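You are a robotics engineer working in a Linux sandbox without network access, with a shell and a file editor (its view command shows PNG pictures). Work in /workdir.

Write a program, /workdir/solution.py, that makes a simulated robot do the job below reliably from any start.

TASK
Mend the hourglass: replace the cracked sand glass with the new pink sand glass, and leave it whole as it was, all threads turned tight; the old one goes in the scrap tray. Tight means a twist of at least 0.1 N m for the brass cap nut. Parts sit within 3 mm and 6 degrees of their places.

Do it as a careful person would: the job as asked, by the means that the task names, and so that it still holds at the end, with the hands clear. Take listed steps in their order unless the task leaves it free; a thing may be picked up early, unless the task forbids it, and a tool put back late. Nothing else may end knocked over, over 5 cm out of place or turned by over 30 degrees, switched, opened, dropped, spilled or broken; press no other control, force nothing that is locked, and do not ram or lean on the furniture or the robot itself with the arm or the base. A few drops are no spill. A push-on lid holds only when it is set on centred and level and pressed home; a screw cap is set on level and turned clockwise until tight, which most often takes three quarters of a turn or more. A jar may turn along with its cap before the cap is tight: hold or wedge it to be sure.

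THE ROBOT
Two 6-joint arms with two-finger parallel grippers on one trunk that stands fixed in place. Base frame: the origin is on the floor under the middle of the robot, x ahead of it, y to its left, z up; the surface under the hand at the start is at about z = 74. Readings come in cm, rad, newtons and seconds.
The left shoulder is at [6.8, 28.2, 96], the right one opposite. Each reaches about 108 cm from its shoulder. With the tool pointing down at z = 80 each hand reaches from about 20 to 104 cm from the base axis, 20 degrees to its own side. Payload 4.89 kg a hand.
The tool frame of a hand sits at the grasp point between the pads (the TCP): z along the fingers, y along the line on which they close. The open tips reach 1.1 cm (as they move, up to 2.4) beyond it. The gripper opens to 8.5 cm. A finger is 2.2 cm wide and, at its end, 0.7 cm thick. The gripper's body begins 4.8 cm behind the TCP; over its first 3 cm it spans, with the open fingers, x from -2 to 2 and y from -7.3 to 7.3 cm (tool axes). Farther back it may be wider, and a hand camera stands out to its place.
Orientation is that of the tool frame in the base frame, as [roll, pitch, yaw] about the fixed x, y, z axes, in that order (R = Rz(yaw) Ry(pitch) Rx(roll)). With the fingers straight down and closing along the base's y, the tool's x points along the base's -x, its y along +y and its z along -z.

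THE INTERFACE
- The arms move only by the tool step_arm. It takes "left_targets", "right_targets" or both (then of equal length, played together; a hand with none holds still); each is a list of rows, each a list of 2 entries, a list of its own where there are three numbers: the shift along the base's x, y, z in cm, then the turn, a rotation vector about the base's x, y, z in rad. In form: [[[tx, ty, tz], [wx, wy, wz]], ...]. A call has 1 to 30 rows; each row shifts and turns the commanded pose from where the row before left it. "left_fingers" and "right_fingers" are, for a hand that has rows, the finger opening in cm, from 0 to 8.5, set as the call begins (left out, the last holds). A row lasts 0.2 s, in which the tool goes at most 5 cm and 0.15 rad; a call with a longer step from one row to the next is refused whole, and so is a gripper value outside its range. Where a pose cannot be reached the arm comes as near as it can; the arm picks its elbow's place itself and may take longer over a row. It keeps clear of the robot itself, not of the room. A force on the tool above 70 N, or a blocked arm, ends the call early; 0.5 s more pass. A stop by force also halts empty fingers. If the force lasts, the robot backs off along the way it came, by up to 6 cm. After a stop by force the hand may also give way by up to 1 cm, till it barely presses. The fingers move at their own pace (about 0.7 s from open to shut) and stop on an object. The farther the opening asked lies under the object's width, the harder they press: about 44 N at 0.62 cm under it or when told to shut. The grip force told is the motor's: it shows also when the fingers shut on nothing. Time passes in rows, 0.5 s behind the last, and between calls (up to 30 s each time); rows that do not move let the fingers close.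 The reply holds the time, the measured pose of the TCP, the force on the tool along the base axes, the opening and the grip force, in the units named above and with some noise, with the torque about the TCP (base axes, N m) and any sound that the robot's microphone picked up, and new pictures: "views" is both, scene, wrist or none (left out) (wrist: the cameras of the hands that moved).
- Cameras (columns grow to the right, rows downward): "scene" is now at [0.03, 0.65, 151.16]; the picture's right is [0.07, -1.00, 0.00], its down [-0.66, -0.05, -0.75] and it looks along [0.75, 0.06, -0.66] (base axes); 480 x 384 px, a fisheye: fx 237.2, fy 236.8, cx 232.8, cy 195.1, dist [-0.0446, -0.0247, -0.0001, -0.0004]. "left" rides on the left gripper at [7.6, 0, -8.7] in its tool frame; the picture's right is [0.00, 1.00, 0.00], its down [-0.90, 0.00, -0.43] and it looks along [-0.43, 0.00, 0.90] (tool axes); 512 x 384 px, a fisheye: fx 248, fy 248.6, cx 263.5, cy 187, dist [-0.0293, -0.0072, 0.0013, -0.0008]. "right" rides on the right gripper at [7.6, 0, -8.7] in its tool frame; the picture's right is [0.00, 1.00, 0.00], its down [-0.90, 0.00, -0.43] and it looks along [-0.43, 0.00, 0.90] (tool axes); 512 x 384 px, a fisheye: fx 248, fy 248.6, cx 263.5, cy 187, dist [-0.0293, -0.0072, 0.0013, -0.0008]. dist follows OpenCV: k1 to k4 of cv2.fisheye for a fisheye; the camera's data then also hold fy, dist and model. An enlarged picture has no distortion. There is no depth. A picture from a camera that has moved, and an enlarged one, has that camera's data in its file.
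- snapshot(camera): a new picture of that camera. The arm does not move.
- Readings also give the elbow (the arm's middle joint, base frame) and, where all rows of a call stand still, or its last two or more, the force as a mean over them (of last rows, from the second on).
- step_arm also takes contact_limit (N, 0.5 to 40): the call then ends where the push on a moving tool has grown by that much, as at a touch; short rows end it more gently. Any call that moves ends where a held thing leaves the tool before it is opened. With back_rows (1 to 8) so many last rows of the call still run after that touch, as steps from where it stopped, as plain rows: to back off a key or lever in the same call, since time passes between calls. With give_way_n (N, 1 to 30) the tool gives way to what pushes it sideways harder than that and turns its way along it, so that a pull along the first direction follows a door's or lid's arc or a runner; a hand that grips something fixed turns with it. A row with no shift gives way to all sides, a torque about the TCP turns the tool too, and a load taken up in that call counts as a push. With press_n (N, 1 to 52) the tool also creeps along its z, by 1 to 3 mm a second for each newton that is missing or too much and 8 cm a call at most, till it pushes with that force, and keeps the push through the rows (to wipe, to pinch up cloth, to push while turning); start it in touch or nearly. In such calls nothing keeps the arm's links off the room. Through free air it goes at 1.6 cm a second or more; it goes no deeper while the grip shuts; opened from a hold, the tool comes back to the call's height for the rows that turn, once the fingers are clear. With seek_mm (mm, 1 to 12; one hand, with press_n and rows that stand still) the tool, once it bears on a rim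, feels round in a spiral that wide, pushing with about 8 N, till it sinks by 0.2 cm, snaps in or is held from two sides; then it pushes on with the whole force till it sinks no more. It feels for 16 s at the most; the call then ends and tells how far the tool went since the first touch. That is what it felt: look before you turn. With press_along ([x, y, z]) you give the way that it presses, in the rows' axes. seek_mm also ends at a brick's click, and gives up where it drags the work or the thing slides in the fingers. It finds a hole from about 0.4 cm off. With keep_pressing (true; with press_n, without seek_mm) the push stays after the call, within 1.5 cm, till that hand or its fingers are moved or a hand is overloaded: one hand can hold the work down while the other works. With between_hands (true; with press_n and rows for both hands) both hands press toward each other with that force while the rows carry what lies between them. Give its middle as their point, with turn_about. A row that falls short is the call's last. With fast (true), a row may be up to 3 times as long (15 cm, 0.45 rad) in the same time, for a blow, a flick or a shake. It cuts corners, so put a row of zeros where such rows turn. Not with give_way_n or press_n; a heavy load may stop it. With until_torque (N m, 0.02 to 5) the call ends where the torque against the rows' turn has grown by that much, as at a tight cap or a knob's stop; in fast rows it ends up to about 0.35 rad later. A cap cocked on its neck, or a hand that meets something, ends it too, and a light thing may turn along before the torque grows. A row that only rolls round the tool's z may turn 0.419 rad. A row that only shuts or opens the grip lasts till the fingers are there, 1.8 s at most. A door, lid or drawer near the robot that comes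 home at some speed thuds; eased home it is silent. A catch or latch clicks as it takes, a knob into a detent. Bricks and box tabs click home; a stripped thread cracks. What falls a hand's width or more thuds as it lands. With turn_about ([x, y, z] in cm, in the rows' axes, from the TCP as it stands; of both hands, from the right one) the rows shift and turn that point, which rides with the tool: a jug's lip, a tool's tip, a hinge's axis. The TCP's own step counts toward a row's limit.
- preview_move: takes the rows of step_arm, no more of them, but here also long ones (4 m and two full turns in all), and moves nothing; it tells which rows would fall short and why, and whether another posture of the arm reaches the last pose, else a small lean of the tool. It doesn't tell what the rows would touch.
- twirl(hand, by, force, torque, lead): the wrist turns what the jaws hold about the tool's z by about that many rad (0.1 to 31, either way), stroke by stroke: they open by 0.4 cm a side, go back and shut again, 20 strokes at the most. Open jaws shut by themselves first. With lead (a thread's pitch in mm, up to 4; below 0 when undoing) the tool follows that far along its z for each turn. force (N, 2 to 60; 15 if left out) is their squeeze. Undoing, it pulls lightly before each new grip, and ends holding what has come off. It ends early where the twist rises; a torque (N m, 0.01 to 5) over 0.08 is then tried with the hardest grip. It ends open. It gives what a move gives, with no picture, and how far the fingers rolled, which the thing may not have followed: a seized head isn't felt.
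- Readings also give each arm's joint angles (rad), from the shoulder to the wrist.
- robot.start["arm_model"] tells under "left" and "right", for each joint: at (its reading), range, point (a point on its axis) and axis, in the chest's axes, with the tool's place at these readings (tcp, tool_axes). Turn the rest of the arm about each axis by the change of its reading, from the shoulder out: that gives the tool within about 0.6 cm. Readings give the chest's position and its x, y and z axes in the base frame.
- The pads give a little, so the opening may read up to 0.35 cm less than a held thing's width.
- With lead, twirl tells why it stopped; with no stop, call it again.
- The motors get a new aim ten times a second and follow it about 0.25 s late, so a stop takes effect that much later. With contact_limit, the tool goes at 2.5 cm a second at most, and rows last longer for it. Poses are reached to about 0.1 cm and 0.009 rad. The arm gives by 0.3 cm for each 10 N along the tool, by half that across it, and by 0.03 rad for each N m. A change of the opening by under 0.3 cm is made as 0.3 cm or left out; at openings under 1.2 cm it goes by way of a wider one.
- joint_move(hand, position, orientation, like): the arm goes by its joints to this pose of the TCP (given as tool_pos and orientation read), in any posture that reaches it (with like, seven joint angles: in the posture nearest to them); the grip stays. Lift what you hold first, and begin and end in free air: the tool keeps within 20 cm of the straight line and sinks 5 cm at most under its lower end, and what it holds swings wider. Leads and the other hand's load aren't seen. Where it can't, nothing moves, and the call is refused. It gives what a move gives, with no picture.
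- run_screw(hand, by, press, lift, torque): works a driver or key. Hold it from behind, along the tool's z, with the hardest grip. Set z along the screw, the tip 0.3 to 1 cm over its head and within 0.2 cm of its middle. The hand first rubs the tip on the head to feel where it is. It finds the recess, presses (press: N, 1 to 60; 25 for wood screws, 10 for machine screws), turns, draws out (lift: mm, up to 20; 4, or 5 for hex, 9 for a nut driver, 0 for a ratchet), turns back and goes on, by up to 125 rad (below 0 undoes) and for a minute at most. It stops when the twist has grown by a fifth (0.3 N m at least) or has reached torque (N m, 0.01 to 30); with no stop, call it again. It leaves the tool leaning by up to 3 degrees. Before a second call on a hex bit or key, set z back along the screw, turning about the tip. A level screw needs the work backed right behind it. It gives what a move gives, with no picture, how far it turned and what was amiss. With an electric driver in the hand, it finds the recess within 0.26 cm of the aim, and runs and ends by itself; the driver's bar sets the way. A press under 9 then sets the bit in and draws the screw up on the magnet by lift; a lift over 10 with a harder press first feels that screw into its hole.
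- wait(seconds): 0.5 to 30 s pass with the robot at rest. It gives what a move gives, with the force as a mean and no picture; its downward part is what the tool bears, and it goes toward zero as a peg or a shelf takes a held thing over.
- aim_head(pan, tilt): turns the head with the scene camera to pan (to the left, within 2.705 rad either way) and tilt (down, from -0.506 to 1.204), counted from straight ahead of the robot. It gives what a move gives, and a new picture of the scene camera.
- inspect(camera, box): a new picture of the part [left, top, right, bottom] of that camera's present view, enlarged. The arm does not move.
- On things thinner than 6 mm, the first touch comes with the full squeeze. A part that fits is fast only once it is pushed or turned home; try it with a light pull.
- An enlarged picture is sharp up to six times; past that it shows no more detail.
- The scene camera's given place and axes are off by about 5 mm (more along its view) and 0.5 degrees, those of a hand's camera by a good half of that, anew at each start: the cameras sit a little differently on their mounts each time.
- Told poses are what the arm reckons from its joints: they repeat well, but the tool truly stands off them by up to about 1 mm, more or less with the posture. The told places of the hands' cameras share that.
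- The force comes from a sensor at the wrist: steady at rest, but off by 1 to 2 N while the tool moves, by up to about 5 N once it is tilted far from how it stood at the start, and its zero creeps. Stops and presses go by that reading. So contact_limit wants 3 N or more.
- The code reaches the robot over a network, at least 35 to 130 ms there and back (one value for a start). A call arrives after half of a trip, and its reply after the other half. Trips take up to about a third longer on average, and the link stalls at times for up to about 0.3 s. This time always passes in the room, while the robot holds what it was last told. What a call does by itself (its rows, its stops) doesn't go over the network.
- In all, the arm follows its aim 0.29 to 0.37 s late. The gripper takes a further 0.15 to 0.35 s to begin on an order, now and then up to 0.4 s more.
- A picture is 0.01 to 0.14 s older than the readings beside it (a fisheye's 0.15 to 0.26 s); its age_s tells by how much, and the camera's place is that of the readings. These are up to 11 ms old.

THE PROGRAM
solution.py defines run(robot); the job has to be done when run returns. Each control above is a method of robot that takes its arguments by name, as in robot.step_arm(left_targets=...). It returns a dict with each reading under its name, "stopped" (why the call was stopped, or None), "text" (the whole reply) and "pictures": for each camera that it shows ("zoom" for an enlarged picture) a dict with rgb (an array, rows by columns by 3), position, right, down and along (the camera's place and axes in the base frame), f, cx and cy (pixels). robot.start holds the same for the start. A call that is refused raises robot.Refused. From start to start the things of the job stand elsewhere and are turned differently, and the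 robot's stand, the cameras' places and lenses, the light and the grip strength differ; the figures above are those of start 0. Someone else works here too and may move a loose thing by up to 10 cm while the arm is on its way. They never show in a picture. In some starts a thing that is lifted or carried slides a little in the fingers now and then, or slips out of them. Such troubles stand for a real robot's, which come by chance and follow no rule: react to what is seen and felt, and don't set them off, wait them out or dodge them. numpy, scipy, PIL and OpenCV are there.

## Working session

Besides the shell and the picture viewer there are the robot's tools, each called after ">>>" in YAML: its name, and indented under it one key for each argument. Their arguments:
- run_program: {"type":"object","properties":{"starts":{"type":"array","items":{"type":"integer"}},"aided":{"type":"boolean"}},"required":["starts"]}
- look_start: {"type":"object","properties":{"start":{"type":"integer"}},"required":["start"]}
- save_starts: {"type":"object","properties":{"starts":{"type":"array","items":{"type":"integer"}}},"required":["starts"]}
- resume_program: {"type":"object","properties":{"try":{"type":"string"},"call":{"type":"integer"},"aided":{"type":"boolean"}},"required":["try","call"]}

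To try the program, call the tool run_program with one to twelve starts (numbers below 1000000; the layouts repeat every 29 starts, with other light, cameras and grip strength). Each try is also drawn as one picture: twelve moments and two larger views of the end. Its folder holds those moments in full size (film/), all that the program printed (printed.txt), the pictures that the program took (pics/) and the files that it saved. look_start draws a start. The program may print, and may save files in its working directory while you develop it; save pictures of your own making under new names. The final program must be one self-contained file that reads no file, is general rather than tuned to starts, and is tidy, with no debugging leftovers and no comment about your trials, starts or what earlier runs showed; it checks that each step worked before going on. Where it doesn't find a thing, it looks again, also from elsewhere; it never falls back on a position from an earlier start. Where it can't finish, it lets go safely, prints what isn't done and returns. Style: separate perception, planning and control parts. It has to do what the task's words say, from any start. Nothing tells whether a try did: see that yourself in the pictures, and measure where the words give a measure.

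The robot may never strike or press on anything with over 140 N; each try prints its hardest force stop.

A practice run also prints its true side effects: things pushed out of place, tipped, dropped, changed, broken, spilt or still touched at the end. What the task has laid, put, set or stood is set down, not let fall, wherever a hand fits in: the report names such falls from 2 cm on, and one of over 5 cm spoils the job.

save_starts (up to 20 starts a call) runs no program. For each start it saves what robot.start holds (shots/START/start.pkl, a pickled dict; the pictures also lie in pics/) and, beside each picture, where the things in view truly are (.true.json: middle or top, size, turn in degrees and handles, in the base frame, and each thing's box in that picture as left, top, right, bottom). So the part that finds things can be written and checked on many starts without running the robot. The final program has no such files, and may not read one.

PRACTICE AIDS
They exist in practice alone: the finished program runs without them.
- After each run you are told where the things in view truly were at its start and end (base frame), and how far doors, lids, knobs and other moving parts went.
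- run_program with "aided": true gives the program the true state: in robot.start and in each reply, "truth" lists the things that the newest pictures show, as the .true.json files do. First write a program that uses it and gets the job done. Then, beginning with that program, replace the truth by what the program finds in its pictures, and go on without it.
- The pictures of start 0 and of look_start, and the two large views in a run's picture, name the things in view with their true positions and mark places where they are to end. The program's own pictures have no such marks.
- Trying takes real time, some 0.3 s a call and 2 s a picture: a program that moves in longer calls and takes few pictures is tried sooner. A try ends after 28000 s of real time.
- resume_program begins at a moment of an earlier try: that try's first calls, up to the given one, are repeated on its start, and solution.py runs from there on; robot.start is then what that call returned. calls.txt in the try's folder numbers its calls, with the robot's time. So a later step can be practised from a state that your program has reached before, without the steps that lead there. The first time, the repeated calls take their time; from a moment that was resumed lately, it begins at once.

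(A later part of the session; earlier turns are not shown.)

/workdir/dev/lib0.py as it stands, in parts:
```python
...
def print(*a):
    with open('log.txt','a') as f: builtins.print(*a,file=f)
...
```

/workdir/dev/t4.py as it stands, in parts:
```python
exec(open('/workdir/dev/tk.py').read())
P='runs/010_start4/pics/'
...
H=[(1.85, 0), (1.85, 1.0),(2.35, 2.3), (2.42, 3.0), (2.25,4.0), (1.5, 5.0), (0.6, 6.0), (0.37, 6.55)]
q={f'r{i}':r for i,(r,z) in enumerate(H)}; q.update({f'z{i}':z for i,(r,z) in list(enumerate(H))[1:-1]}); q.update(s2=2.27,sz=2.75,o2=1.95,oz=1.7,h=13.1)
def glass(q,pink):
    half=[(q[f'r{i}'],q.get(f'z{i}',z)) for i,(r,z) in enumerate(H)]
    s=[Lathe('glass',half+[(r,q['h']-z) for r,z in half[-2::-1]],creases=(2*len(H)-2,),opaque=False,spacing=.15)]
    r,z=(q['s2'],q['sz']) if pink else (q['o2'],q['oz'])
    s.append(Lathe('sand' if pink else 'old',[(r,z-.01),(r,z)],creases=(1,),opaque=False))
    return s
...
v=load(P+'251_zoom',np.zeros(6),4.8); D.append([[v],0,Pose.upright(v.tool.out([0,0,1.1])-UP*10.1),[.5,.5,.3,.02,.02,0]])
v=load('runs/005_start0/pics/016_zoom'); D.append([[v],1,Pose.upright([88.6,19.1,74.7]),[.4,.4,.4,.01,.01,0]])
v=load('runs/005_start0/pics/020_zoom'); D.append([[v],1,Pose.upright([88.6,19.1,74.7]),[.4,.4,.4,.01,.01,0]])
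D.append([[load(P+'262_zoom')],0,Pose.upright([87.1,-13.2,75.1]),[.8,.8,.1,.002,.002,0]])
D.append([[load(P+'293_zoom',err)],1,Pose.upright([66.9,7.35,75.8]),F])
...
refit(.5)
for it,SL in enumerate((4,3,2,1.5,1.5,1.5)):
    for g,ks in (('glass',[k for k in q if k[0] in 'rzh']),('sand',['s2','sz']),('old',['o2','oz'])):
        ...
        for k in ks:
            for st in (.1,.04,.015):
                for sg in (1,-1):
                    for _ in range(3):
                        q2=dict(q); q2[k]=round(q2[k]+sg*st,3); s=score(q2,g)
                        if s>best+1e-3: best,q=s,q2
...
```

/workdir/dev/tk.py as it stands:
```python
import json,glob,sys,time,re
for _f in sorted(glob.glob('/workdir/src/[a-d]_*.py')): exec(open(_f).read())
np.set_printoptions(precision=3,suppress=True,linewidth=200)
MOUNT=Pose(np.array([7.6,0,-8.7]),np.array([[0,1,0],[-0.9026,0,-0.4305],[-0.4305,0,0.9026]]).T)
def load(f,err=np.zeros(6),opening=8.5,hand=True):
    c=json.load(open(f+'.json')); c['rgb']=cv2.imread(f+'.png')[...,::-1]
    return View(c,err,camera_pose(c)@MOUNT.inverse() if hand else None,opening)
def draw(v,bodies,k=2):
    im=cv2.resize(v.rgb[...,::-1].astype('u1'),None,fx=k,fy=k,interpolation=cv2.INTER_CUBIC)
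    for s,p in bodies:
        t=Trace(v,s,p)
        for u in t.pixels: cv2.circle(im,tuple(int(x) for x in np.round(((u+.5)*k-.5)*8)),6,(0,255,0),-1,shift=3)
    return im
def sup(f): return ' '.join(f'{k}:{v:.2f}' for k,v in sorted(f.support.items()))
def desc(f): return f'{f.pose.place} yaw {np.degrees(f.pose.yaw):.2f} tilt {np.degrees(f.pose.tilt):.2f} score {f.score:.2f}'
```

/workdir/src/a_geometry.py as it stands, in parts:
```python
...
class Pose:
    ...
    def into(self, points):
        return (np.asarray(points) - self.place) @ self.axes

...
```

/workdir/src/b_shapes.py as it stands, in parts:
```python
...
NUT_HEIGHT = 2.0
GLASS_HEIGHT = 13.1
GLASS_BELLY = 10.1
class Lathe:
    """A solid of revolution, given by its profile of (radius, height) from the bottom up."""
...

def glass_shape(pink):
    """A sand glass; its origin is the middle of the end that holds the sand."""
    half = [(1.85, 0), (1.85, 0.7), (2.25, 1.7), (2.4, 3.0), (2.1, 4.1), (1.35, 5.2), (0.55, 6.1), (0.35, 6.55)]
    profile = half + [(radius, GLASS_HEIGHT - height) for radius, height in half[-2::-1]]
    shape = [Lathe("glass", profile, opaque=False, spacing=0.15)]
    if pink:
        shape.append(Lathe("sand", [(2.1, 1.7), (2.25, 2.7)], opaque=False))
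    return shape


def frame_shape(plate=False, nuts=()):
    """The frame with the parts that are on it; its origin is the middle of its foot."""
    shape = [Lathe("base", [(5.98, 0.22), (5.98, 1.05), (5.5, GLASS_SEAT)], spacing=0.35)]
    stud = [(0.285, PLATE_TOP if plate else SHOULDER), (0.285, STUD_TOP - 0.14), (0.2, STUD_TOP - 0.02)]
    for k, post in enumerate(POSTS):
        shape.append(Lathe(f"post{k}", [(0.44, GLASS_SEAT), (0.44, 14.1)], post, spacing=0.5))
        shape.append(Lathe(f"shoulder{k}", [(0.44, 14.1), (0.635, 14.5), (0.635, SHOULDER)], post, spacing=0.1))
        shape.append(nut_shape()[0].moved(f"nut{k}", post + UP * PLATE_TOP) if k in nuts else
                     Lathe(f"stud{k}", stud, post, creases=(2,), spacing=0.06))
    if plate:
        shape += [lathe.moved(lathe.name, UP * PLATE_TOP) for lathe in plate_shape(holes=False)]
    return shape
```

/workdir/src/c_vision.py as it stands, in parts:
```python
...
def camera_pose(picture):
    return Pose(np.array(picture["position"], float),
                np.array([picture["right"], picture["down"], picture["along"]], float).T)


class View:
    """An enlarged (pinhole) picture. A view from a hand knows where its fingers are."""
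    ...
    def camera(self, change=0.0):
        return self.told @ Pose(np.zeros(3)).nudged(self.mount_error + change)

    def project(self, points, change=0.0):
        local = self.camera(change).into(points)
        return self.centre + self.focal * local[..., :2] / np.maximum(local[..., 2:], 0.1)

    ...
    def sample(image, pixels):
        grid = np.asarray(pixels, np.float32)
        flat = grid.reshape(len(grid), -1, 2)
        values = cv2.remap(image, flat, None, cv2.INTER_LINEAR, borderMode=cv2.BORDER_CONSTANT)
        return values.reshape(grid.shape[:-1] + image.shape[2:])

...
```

View /workdir/tmp/a.png

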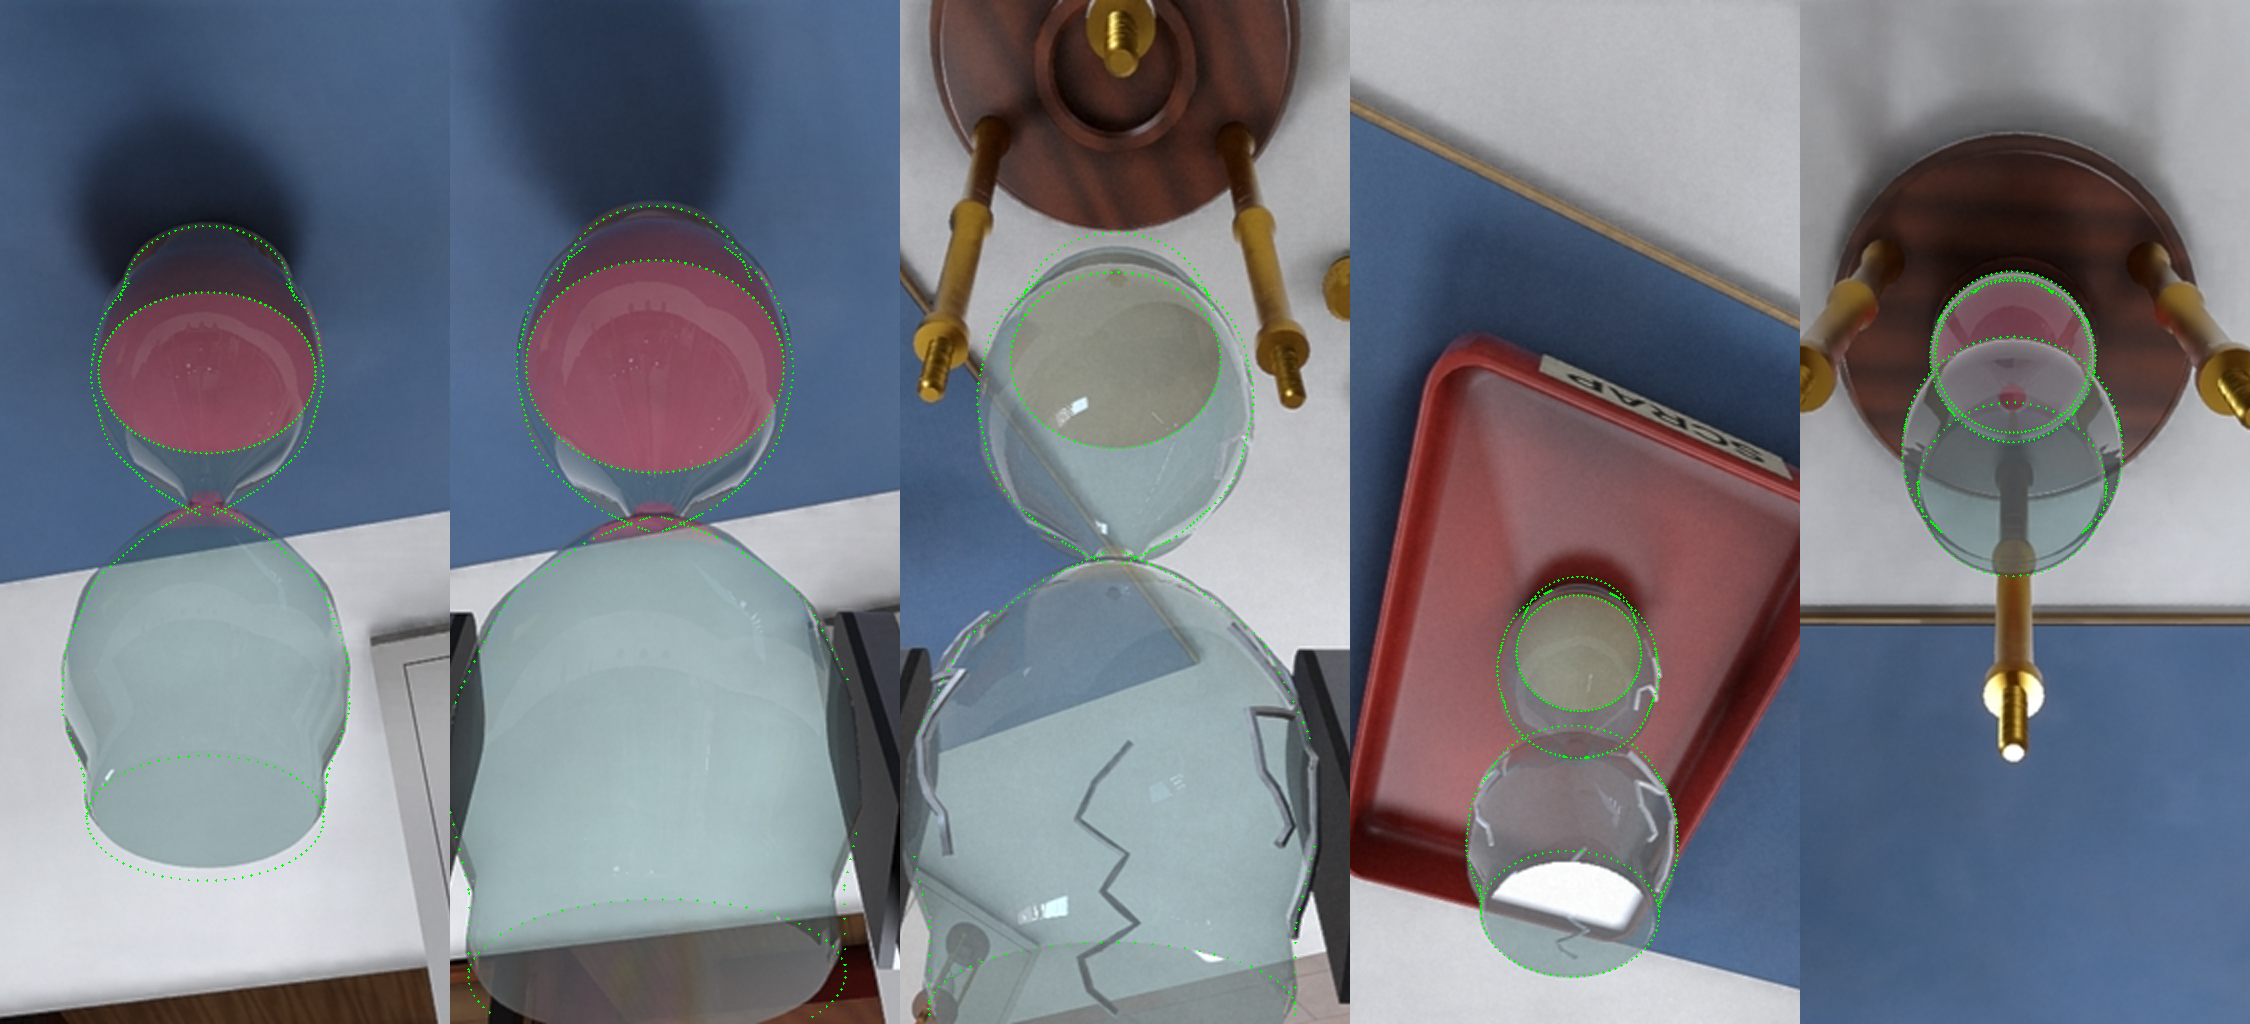

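```bash
cd /workdir; cat > dev/t5.py <<'E'
exec(open('/workdir/dev/tk.py').read())
def side(v,C,r,z0,z1,s=100):
    d=(np.array(C)-v.camera().place)[:2]; d/=np.linalg.norm(d); u=np.array([d[1],-d[0],0])
    a,z=np.meshgrid(np.arange(-r,r,1/s),np.arange(z1,z0,-1/s))
    im=View.sample(v.rgb,v.project(np.array(C)+a[...,None]*u+z[...,None]*UP))
    im=np.clip(im[...,::-1]*1.5,0,255).astype('u1').copy()
    for k in range(int(np.ceil(z0)),int(z1)+1):
        y=int((z1-k)*s); cv2.putText(im,str(k),(0,y-2),0,.5,(0,255,255))
        for j in range(-int(r),int(r)+1): cv2.circle(im,(int((j+r)*s),y),2,(0,255,0),-1)
    return im
a=side(load('runs/005_start0/pics/016_zoom'),[88.6,19.15,74.7],3.2,-1,14)
b=side(load('runs/005_start0/pics/013_zoom'),[82.17,6.3,76.5],3.2,-1,14)
c=side(load('runs/005_start0/pics/012_zoom'),[82.17,6.3,76.5],3.2,-1,14)
cv2.imwrite('tmp/a.png',np.hstack([a,b,c])); print(load('runs/005_start0/pics/016_zoom').camera().place,load('runs/005_start0/pics/013_zoom').camera().place)
E
python3 dev/t5.py
```

```text
[60.8  18.99 83.62] [54.7   6.2  81.65]
```

View /workdir/tmp/a.png

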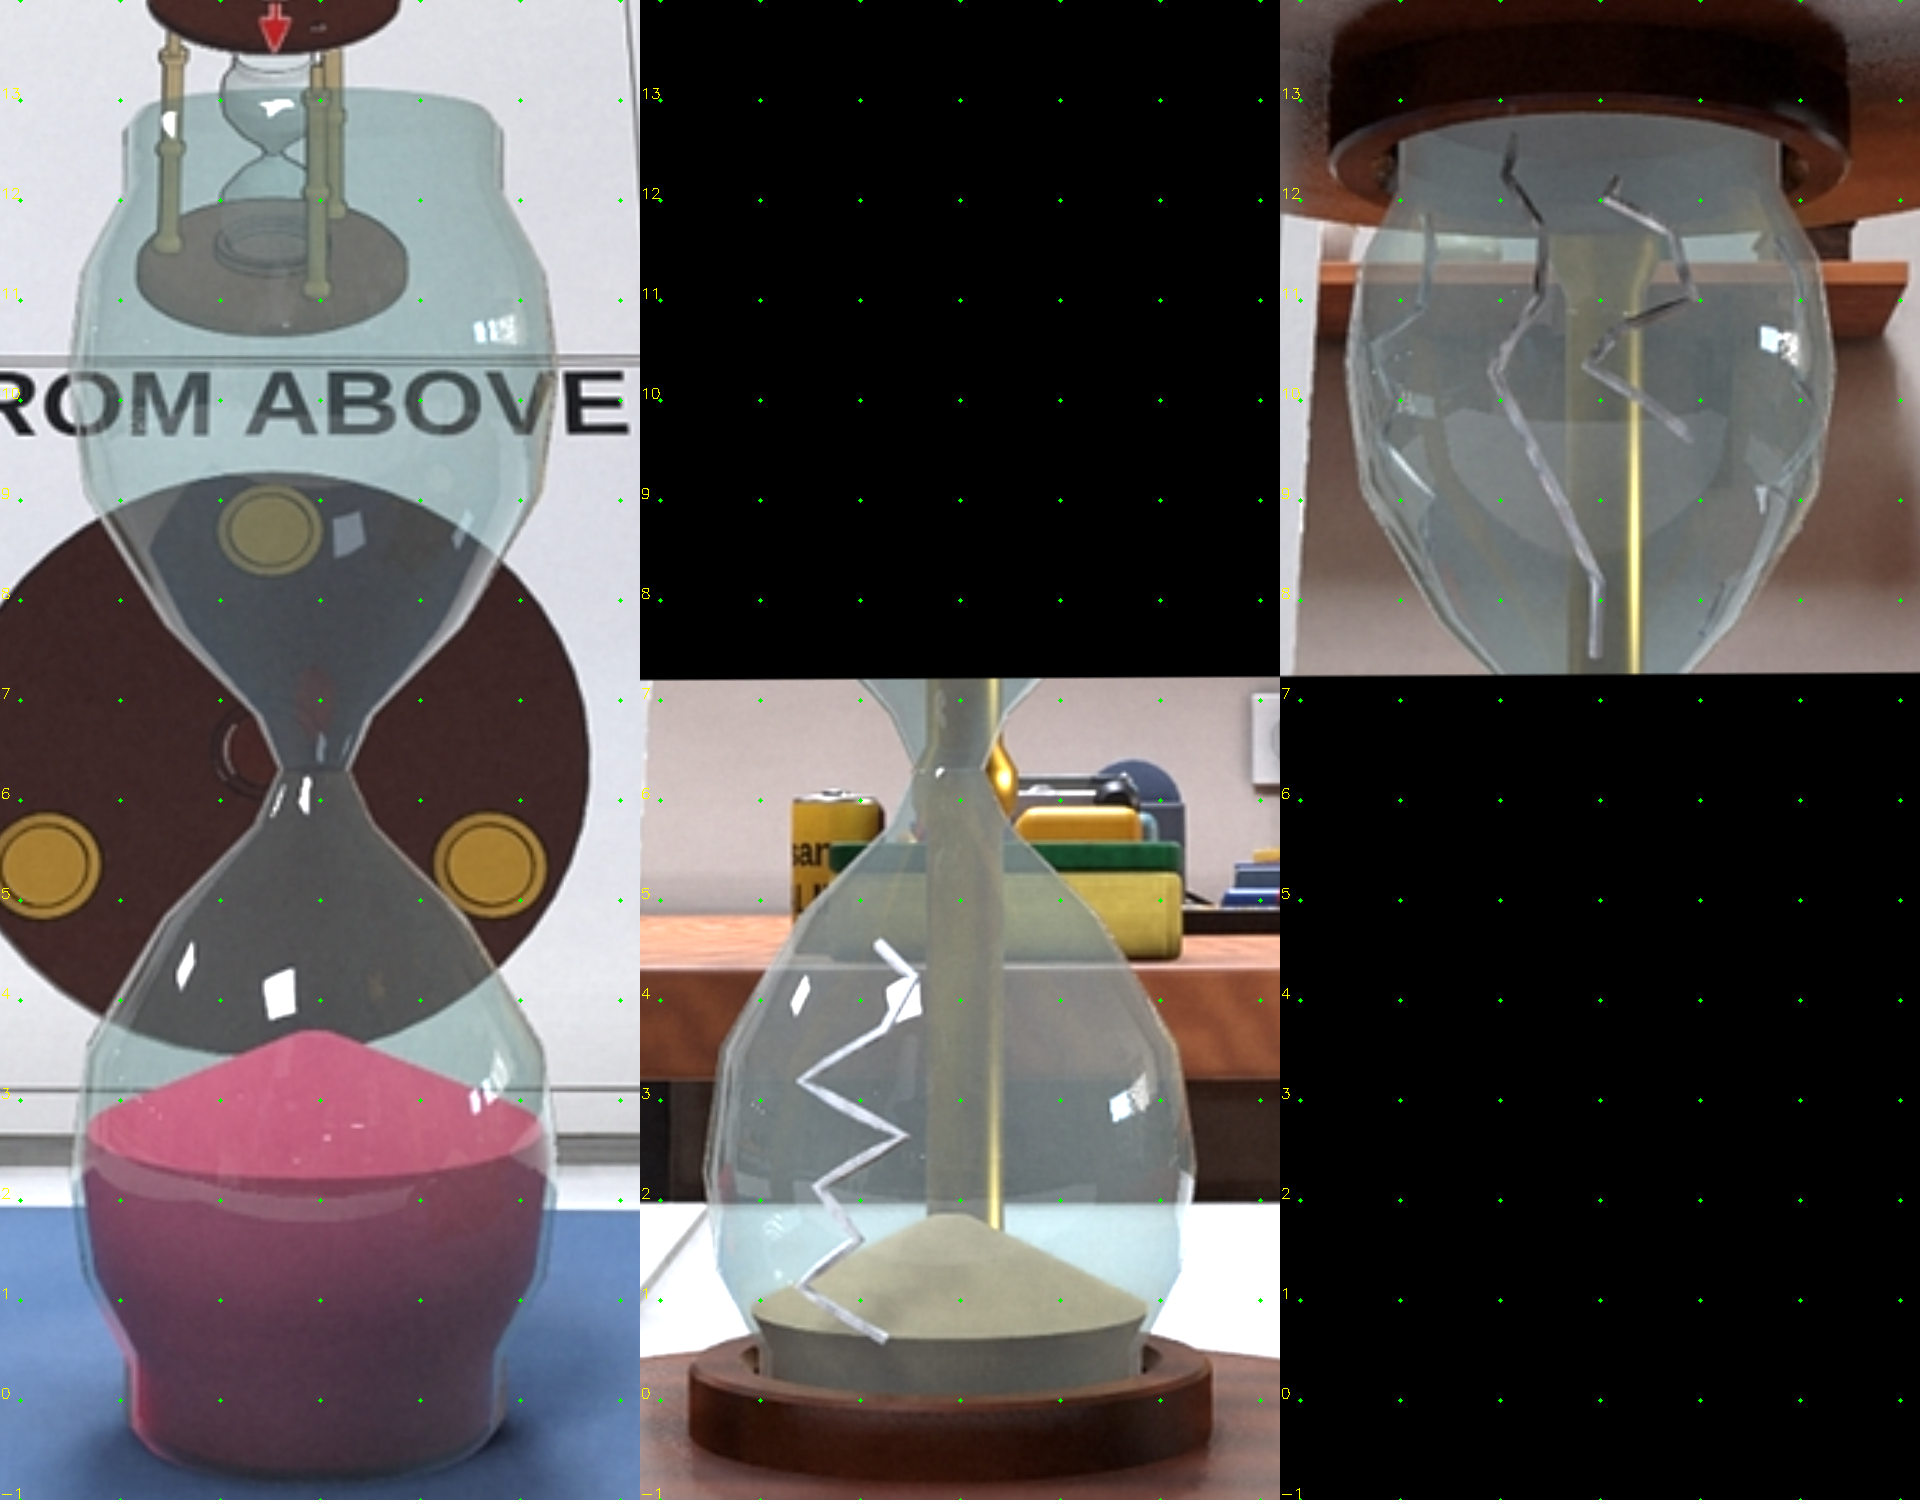

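```bash
cd /workdir; python3 - <<'E'
s=open('dev/t4.py').read()
a=s.index("H=["); b=s.index("\nq=")
s=s[:a]+"H=[(1.78,0),(1.9,0.12),(1.9,0.72),(2.32,1.52),(2.42,2.5),(2.27,3.72),(1.45,5.07),(0.58,6.0),(0.35,6.52)]"+s[b:]
s=s.replace("s2=2.27,sz=2.75,o2=1.95,oz=1.7,h=13.1","s2=2.28,sz=2.94,o2=1.97,oz=1.14,h=13.04").replace("(4,3,2,1.5,1.5,1.5)","(1.5,1.5,1.5)").replace("it==5","it==2").replace("(.1,.04,.015)","(.03,.012)").replace("range(3):\n                        q2","range(1):\n                        q2")
s=s.replace("creases=(2*len(H)-2,),","")
s=s.replace("[87.1,-13.2,75.1]","[87.8,-13.2,75.1]")
open('dev/t4.py','w').write(s)
E
python3 dev/t4.py; python3 -c "
import cv2;a=cv2.imread('/workdir/tmp/a.png');cv2.imwrite('/workdir/tmp/a.png',cv2.resize(a,None,fx=.7,fy=.7,interpolation=3))"
```

```text
[93.107 19.889 74.657] yaw -0.00 tilt 0.06 score 0.48 glass:0.40 sand:0.66
[93.123 19.912 76.691] yaw 0.00 tilt 0.33 score 0.58 glass:0.43 sand:0.88
[66.905  7.266 92.341] yaw 0.00 tilt 0.31 score 0.52 glass:0.50 sand:0.55
[66.884  7.146 92.177] yaw 0.00 tilt 0.71 score 0.47 glass:0.50 old:0.42
[88.614 19.206 74.52 ] yaw -0.00 tilt 0.20 score 0.53 glass:0.49 sand:0.59
[88.464 19.277 74.509] yaw 0.00 tilt 0.04 score 0.54 glass:0.40 sand:0.83
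[ 87.783 -13.136  75.113] yaw -0.00 tilt 0.04 score 0.54 glass:0.46 old:0.73
[66.807  7.277 75.801] yaw 0.00 tilt 0.03 score 0.55 glass:0.59 sand:0.48
[93.138 19.881 74.609] yaw 0.00 tilt 0.03 score 0.60 glass:0.49 sand:0.81
[93.127 19.906 76.71 ] yaw -0.00 tilt 0.19 score 0.60 glass:0.46 sand:0.87
[66.893  7.282 92.379] yaw 0.00 tilt 0.45 score 0.56 glass:0.55 sand:0.56
[66.884  7.145 92.15 ] yaw 0.00 tilt 0.49 score 0.51 glass:0.52 old:0.46
[88.622 19.203 74.52 ] yaw -0.00 tilt 0.36 score 0.56 glass:0.52 sand:0.61
[88.457 19.278 74.513] yaw -0.00 tilt 0.02 score 0.58 glass:0.43 sand:0.86
[ 87.777 -13.134  75.122] yaw 0.00 tilt 0.05 score 0.55 glass:0.47 old:0.74
[66.817  7.276 75.802] yaw 0.00 tilt 0.04 score 0.55 glass:0.62 sand:0.42
{'r0': 1.78, 'r1': 1.9, 'r2': 1.93, 'r3': 2.308, 'r4': 2.438, 'r5': 2.3, 'r6': 1.45, 'r7': 0.58, 'r8': 0.35, 'z1': 0.12, 'z2': 0.72, 'z3': 1.52, 'z4': 2.5, 'z5': 3.72, 'z6': 5.082, 'z7': 6.0, 's2': 2.268, 'sz': 2.928, 'o2': 1.982, 'oz': 1.164, 'h': 13.04}
```

View /workdir/tmp/a.png

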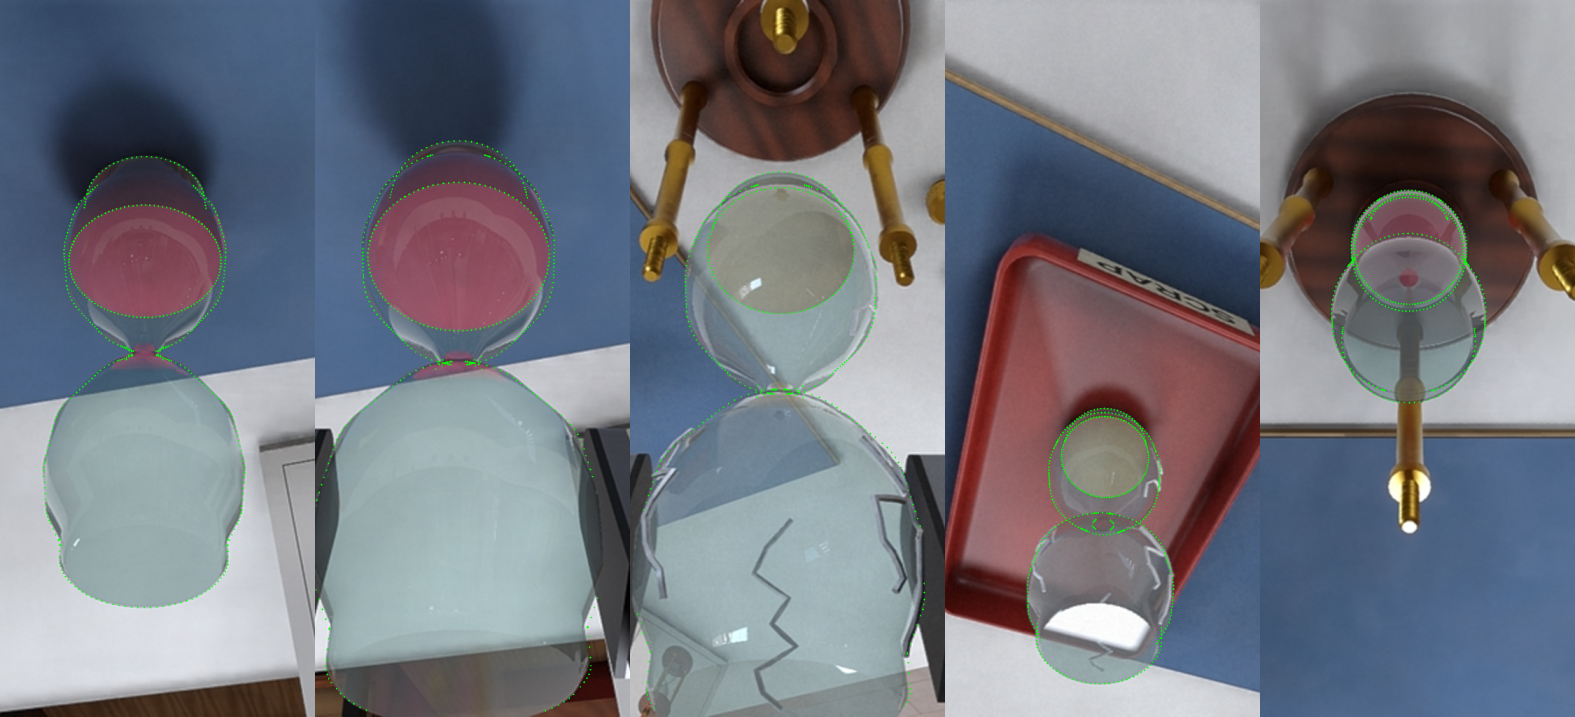

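```bash
cd /workdir; python3 - <<'E'
s=open('src/b_shapes.py').read()
a=s.index('def glass_shape'); b=s.index('def frame_shape')
s=s[:a]+'''def glass_shape(pink):
    """A sand glass; its origin is the middle of the end that holds the sand."""
    half = [(1.78, 0), (1.9, 0.12), (1.92, 0.72), (2.31, 1.52), (2.43, 2.5), (2.29, 3.72), (1.45, 5.08), (0.58, 6.0)]
    profile = half + [(0.35, GLASS_HEIGHT / 2)] + [(radius, GLASS_HEIGHT - z) for radius, z in half[::-1]]
    radius, level = (2.27, 2.93) if pink else (1.98, 1.16)
    return [Lathe("glass", profile, opaque=False, spacing=0.15),
            Lathe("sand", [(radius, level - 0.01), (radius, level)], creases=(1,), opaque=False)]


'''+s[b:]
s=s.replace("GLASS_HEIGHT = 13.1","GLASS_HEIGHT = 13.04")
open('src/b_shapes.py','w').write(s)
E
cat > dev/t6.py <<'E'
exec(open('/workdir/dev/tk.py').read())
import pickle
def fish(c,P):
    q=camera_pose(c).into(np.atleast_2d(P)); r=np.hypot(q[:,0],q[:,1]); th=np.arctan2(r,q[:,2]); k=c['dist']
    td=th*(1+k[0]*th**2+k[1]*th**4+k[2]*th**6+k[3]*th**8)/np.maximum(r,1e-9)
    return np.c_[c['cx']+c['f']*q[:,0]*td,c['cy']+c['fy']*q[:,1]*td]
tiles=[]
for s in range(29):
    st=pickle.load(open(f'shots/{s}/start.pkl','rb')); c=st['pictures']['scene']; T={t['name']:t for t in json.load(open(f'shots/{s}/pics/000_scene.true.json'))['things']}
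    H=np.array(T['hourglass frame']['centre']); u=fish(c,H)[0].astype(int); im=c['rgb']
    tiles.append(cv2.resize(im[u[1]-45:u[1]+35,u[0]-70:u[0]+70,::-1],None,fx=2.2,fy=2.2,interpolation=cv2.INTER_CUBIC))
    def col(P): v=fish(c,P)[0].round().astype(int); return im[v[1]-1:v[1]+2,v[0]-1:v[0]+2].reshape(-1,3).mean(0).round()
    if s%3==0: print(s,col([58,H[1],74]),col([H[0]-2,H[1]+25,74.7]), col(T['scrap tray']['top']) if 'scrap tray' in T else None, col(np.array(T['pink sand glass']['centre'])-[0,0,3.6]) if 'pink sand glass' in T else None, st['pictures']['left']['rgb'][150:230,200:320].reshape(-1,3).max(0),st['left_grip_width'])
tiles.append(tiles[0]*0)
cv2.imwrite('tmp/a.png',np.vstack([np.hstack(tiles[i:i+5]) for i in range(0,30,5)]))
E
python3 dev/t6.py
```

```text
0 [167. 182. 193.] [ 72. 106. 151.] [143.  81.  84.] [62. 46. 58.] [203 207 215] 8.52
3 [228. 232. 237.] [104. 138. 181.] [190. 130. 136.] [117. 116. 141.] [250 255 255] 8.52
6 [178. 188. 198.] [ 85. 119. 163.] [153.  97. 105.] [133.  79.  99.] [255 255 255] 8.5
9 [151. 157. 165.] [ 65.  90. 126.] [134.  72.  74.] [87. 53. 66.] [211 210 210] 8.51
12 [175. 188. 206.] [ 71. 103. 151.] [156.  98. 111.] [134.  88. 113.] [204 217 239] 8.53
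15 [182. 186. 196.] [ 83. 110. 152.] [145.  84.  90.] [129.  76.  93.] [234 242 255] 8.51Traceback (most recent call last):
  File "/workdir/dev/t6.py", line 13, in <module>
    if s%3==0: print(s,col([58,H[1],74]),col([H[0]-2,H[1]+25,74.7]), col(T['scrap tray']['top']) if 'scrap tray' in T else None, col(np.array(T['pink sand glass']['centre'])-[0,0,3.6]) if 'pink sand glass' in T else None, st['pictures']['left']['rgb'][150:230,200:320].reshape(-1,3).max(0),st['left_grip_width'])
                                                                         ~~~~~~~~~~~~~~~^^^^^^^
KeyError: 'top'
```

View /workdir/tmp/a.png

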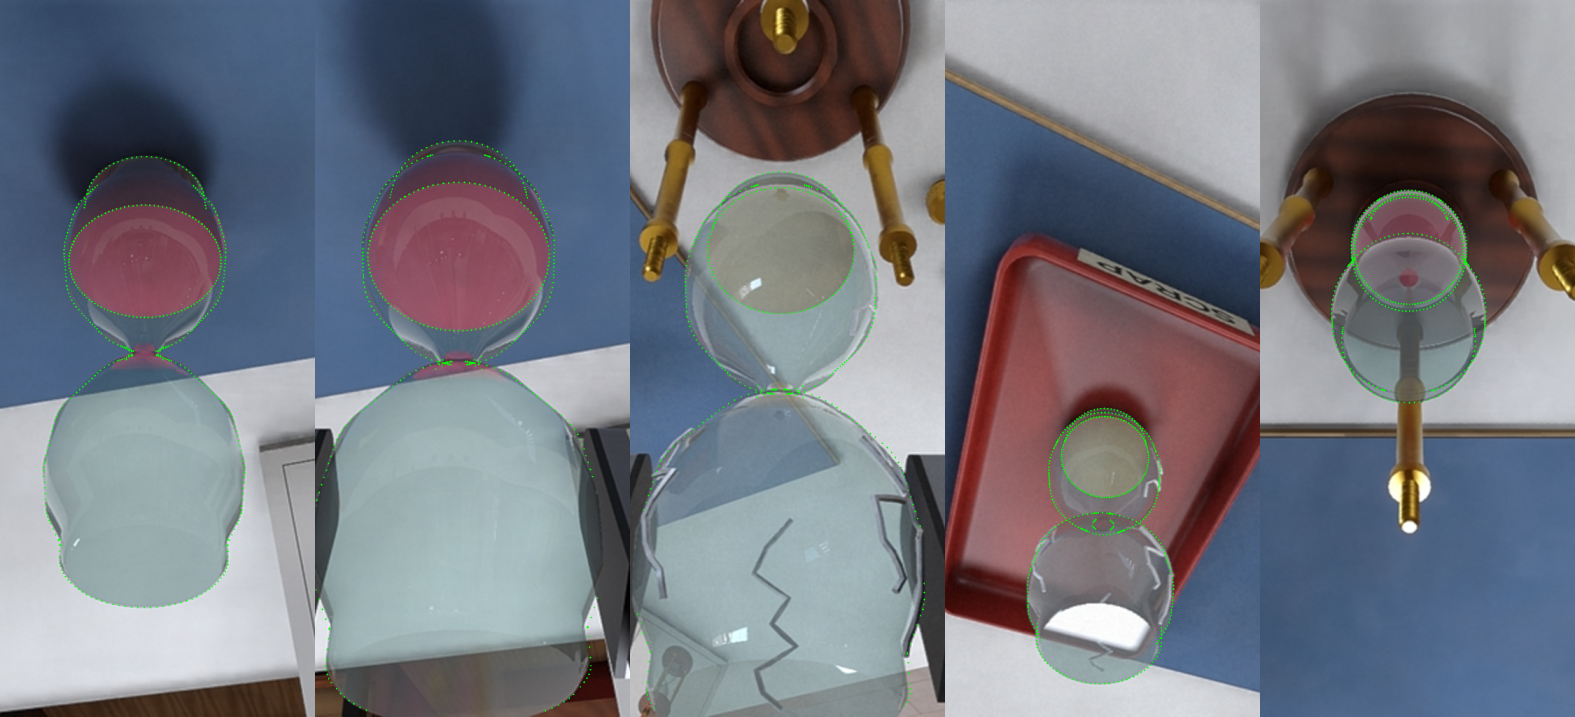

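```bash
cd /workdir; python3 - <<'E'
import json
for s in range(29):
    T=json.load(open(f'shots/{s}/pics/000_scene.true.json'))['things']
    tr=[t for t in T if 'tray' in t['name']]
    if len(tr)!=1 or 'top' not in tr[0] or s<2: print(s,tr)
E
sed -i "s/    if s%3==0.*//" dev/t6.py; python3 dev/t6.py
```

```text
0 [{'name': 'scrap tray', 'top': [84.4, -13.8, 75.1], 'size': [11.2, 17.2], 'yaw': -92.0}]
1 [{'name': 'scrap tray', 'top': [90.0, -9.6, 75.1], 'size': [11.2, 17.2], 'yaw': -89.0}]
5 [{'name': 'scrap tray', 'top': [84.6, -13.3, 75.1], 'size': [11.2, 17.2], 'yaw': -90.0}, {'name': 'scrap tray', 'centre': [84.6, -13.3, 76.2], 'size': [12.0, 18.0, 3.0], 'yaw': -90.0, 'tilt': 0, 'foot_top_z': [74.7, 77.7], 'box': [247, 191, 277, 221]}]
18 [{'name': 'scrap tray', 'top': [83.5, -24.0, 75.1], 'size': [11.2, 17.2], 'yaw': -90.0}, {'name': 'scrap tray', 'centre': [83.5, -24.0, 76.2], 'size': [12.0, 18.0, 3.0], 'yaw': -90.0, 'tilt': 0, 'foot_top_z': [74.7, 77.7], 'box': [155, 233, 190, 268]}]
19 [{'name': 'scrap tray', 'top': [84.0, -14.3, 75.1], 'size': [11.2, 17.2], 'yaw': -94.0}, {'name': 'scrap tray', 'centre': [84.0, -14.3, 76.2], 'size': [12.0, 18.0, 3.0], 'yaw': -94.0, 'tilt': 0, 'foot_top_z': [74.7, 77.7], 'box': [261, 182, 288, 212]}]
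25 [{'name': 'scrap tray', 'top': [85.0, -13.8, 75.1], 'size': [11.2, 17.2], 'yaw': -89.0}, {'name': 'scrap tray', 'centre': [85.0, -13.8, 76.2], 'size': [12.0, 18.0, 3.0], 'yaw': -89.0, 'tilt': 0, 'foot_top_z': [74.7, 77.7], 'box': [230, 152, 259, 182]}]
```

View /workdir/tmp/a.png

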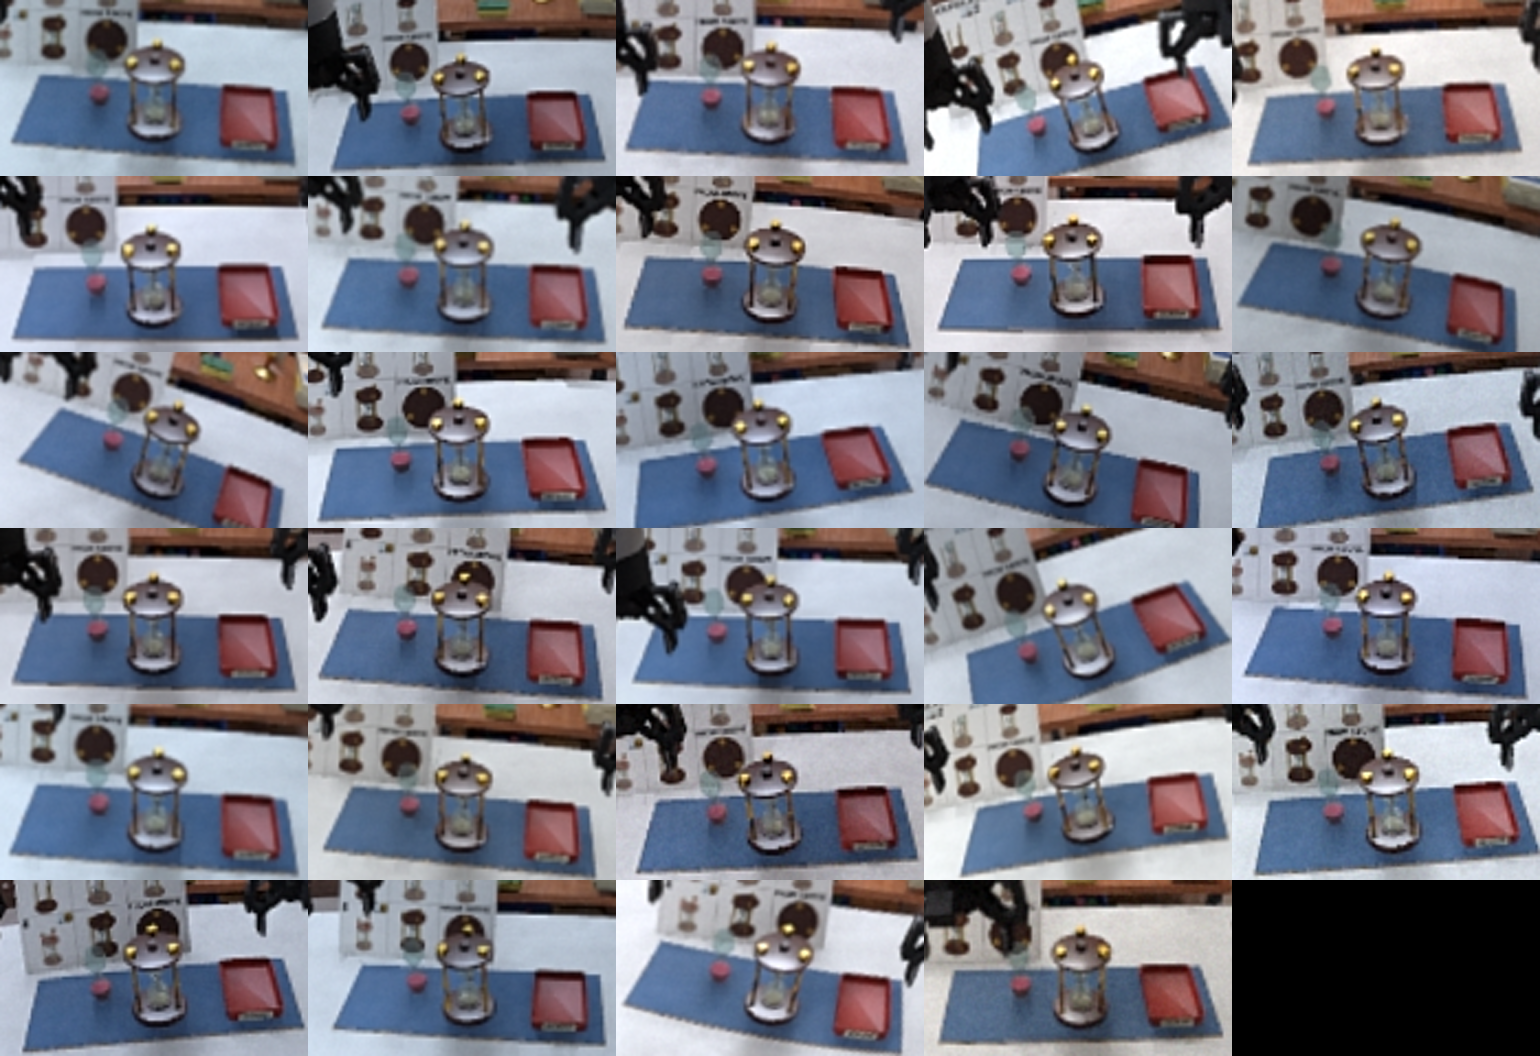

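```bash
cd /workdir; grep -h "STOP" runs/*/log.txt | sed 's/.*STOP//' | sed 's/[0-9.]\+/N/g' | sort | uniq -c | sort -rn | head; grep -h -B1 -A12 "creep" runs/012_start4/log.txt | head -24 | cut -c1-200; ls runs/006_start0 runs/007_start0; grep -n -i "mz\|moment" runs/006_start0/printed.txt 2>/dev/null | head -14 | cut -c1-220
```

```text
     10  stopped in row N (left hand): the force on the tool changed by as much
      3  stopped in row N (left hand): the torque grew by the amount asked; the
      3  stopped in row N (left hand): the force on the tool changed by as muc
      2  stopped in row N (left hand): the torque grew by the amount asked; th
      1  stopped in row N (right hand): the force on the tool changed by as muc
      1  stopped in row N (left hand): the force on the tool passed its limit a
[42] grip t=575.0 p=[71.74, 7.11, 92.96] tilt=[-1.  4.] yaw=-0.95 F=[0.0, -0.1, 0.0] Mz=0.0 w=2.07 g=37.9 
[43] creep t=576.0 p=[71.74, 7.11, 92.96] tilt=[-0.  3.] yaw=-0.988 F=[0.0, 0.0, -0.1] Mz=0.06 w=2.07 g=37.6 
[44] creep t=577.0 p=[71.74, 7.1, 92.96] tilt=[0. 5.] yaw=-1.031 F=[0.1, 0.1, -0.1] Mz=0.07 w=2.07 g=37.1 
[45] creep t=577.9 p=[71.74, 7.1, 92.96] tilt=[-0.  3.] yaw=-1.065 F=[0.3, 0.2, 0.0] Mz=0.06 w=2.07 g=37.4 
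[46] creep t=578.9 p=[71.74, 7.1, 92.96] tilt=[1. 3.] yaw=-1.107 F=[0.3, -0.3, -0.2] Mz=0.08 w=2.07 g=38.1 
[47] creep t=579.9 p=[71.74, 7.1, 92.96] tilt=[0. 3.] yaw=-1.148 F=[-0.1, -0.3, -0.1] Mz=0.13 w=2.07 g=37.1 
[48] creep t=580.8 p=[71.74, 7.1, 92.95] tilt=[-0.  4.] yaw=-1.185 F=[0.1, -0.4, 0.0] Mz=0.19 w=2.07 g=37.1 
[49] creep t=581.8 p=[71.74, 7.1, 92.95] tilt=[0. 4.] yaw=-1.227 F=[-0.1, 0.0, -0.1] Mz=0.17 w=2.07 g=38.0 
[50] creep t=582.8 p=[71.74, 7.1, 92.95] tilt=[1. 3.] yaw=-1.267 F=[-0.3, -0.2, -0.2] Mz=0.21 w=2.07 g=38.0 
[51] creep t=583.7 p=[71.74, 7.1, 92.94] tilt=[1. 2.] yaw=-1.307 F=[-0.1, -0.1, -0.3] Mz=0.22 w=2.07 g=37.5 
[52] creep t=584.7 p=[71.74, 7.1, 92.93] tilt=[1. 2.] yaw=-1.347 F=[0.0, -0.5, 0.0] Mz=0.21 w=2.07 g=38.0 
     T frame [67.1, 7.2, 82.5] -92.0 0 | nut [71.8, 7.1, 91.2] -43.0 0 | nut [63.4, 31.0, 75.0] 164.0 0 | nut [63.2, 19.0, 75.0] -149.0 0
[54] creep t=585.8 p=[71.74, 7.1, 92.92] tilt=[1. 2.] yaw=-1.386 F=[-0.2, -0.2, -0.1] Mz=0.21 w=2.07 g=38.4 
[55] creep t=586.7 p=[71.74, 7.1, 92.91] tilt=[2. 2.] yaw=-1.428 F=[0.1, 0.0, -0.1] Mz=0.21 w=2.07 g=38.1 
[56] creep t=587.7 p=[71.74, 7.09, 92.9] tilt=[1. 1.] yaw=-1.465 F=[0.4, 0.0, -0.1] Mz=0.2 w=2.07 g=37.6 
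[57] creep t=589.5 p=[71.74, 7.06, 92.89] tilt=[0. 2.] yaw=-1.506 F=[-0.3, -0.3, -3.5] Mz=0.03 w=2.07 g=37.2 
[58] creep t=590.5 p=[71.71, 7.03, 92.91] tilt=[-0. -0.] yaw=-1.548 F=[-1.6, -1.0, -3.4] Mz=0.11 w=2.07 g=37.8 
[59] creep t=591.5 p=[71.69, 7.01, 92.92] tilt=[-2.  0.] yaw=-1.585 F=[-1.7, -1.0, -1.2] Mz=0.11 w=2.07 g=37.3 
[60] creep t=592.4 p=[71.72, 7.08, 92.92] tilt=[ 0. -2.] yaw=-1.625 F=[-2.5, -1.3, -0.8] Mz=0.14 w=2.07 g=37.6 
[61] creep t=593.4 p=[71.71, 7.06, 92.91] tilt=[-4.  0.] yaw=-1.669 F=[-2.7, -0.6, -0.3] Mz=0.07 w=2.07 g=37.8 
[62] creep t=594.4 p=[71.65, 7.07, 92.91] tilt=[-2.  0.] yaw=-1.705 F=[-3.4, -0.7, -0.3] Mz=0.08 w=2.07 g=38.0 
[63] creep t=595.3 p=[71.66, 7.08, 92.91] tilt=[-0.  2.] yaw=-1.747 F=[-3.3, -0.5, -0.3] Mz=0.09 w=2.07 g=38.1 
     T frame [67.0, 8.1, 82.6] -103.0 1 | nut [71.7, 7.1, 91.2] -57.0 1 | nut [63.4, 31.0, 75.0] 164.0 0 | nut [63.2, 19.0, 75.0] -149.0 0
[65] creep t=596.4 p=[71.76, 7.08, 92.95] tilt=[3. 1.] yaw=-1.791 F=[-1.7, -0.3, -3.3] Mz=0.08 w=2.07 g=37.6 
runs/006_start0:
calls.txt
film
film.png
pics
printed.txt
solution.py

runs/007_start0:
calls.txt
film
film.png
pics
printed.txt
solution.py
85:['stopped', 'text', 'time_s', 'left_tool_pos', 'left_orientation', 'left_contact_force', 'left_mean force', 'left_moment', 'left_grip_width', 'left_grip_force', 'left_joint angles', 'left_elbow', 'right_tool_pos', 'ri
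```

```bash
cd /workdir; python3 - <<'E'
import pickle
s=pickle.load(open('shots/3/start.pkl','rb'))
print(str(s['arm_model'])[:1500])
E
grep -h -i "preview\|every row\|fall short\|falls short" -r runs/*/printed.txt runs/*/log.txt | cut -c1-300 | head -5
```

```text
{'left': {'at': [0.13125, -0.0384, 0.0, 1.65736, 1.61897, 1.57062, 0.13195], 'range': [[-2.96706, 2.96706], [-1.65806, 1.95477], [0.0, 0.0], [0.03491, 2.86234], [-1.15192, 4.76475], [-2.96706, 2.96706], [-3.05433, 3.05433]], 'point': [[6.0, 42.0, 0.0], [4.19, 28.32, 0.0], [4.19, 28.32, 0.0], [4.29, 41.52, 42.47], [43.11, 36.39, 40.58], [41.45, 23.8, 40.58], [51.36, 22.49, 30.58]], 'axis': [[0.0, 0.0, -1.0], [0.131, 0.9914, 0.0], [0.0, 0.0, 0.0], [0.131, 0.9914, 0.0], [-0.131, -0.9914, 0.0], [0.9914, -0.131, 0.0], [0.0001, 0.0001, 1.0]], 'slides': [False, False, False, False, False, False, False], 'tcp': [51.36, 22.49, 16.37], 'tool_axes': [[-1.0, -0.0006, 0.0001], [-0.0006, 1.0, -0.0001], [-0.0001, -0.0001, -1.0]]}, 'right': {'at': [0.27943, 0.11746, 0.0, 1.55334, 1.67168, 1.56975, 0.28047], 'range': [[-2.96706, 2.96706], [-1.65806, 1.95477], [0.0, 0.0], [0.03491, 2.86234], [-1.15192, 4.76475], [-2.96706, 2.96706], [-3.05433, 3.05433]], 'point': [[6.0, -42.0, 0.0], [2.19, -28.74, 0.0], [2.19, -28.74, 0.0], [10.59, -39.95, 42.21], [48.08, -29.19, 38.29], [44.58, -16.99, 38.29], [54.2, -14.22, 28.3]], 'axis': [[0.0, 0.0, 1.0], [-0.2759, 0.9612, 0.0], [0.0, 0.0, 0.0], [-0.2759, 0.9612, 0.0], [0.2759, -0.9612, 0.0], [-0.9612, -0.2759, -0.001], [0.0006, 0.0013, -1.0]], 'slides': [False, False, False, False, False, False, False], 'tcp': [54.21, -14.2, 14.1], 'tool_axes': [[-1.0, 0.001, -0.0006], [0.001, 1.0, 0.0013], [0.0006, 0.0013, -1.0]]}}
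[86.9, 6.2, 93.4] every row is in reach
[88, 6.2, 93.4] every row is in reach
[89, 6.2, 93.4] left hand would fall short: row 1 (row 1: joint 3 at its end (1 is at the shoulder); short by 0.7 cm and 0.0 rad; no clear posture reaches the last pose from here; it does with the tool turned by [0.0, -0.524, 0.0] rad about the base axes)
[90, 6.2, 93.4] left hand would fall short: row 1 (row 1: joint 3 at its end (1 is at the shoulder); short by 1.9 cm and 0.0 rad; no clear posture reaches the last pose from here; it does with the tool turned by [0.0, -0.524, 0.0] rad about the base axes)
[92, 6.2, 93.4] left hand would fall short: row 1 (row 1: joint 3 at its end (1 is at the shoulder); short by 4.3 cm and 0.0 rad; no clear posture reaches the last pose from here; it does with the tool turned by [0.0, -0.524, 0.0] rad about the base axes)
```

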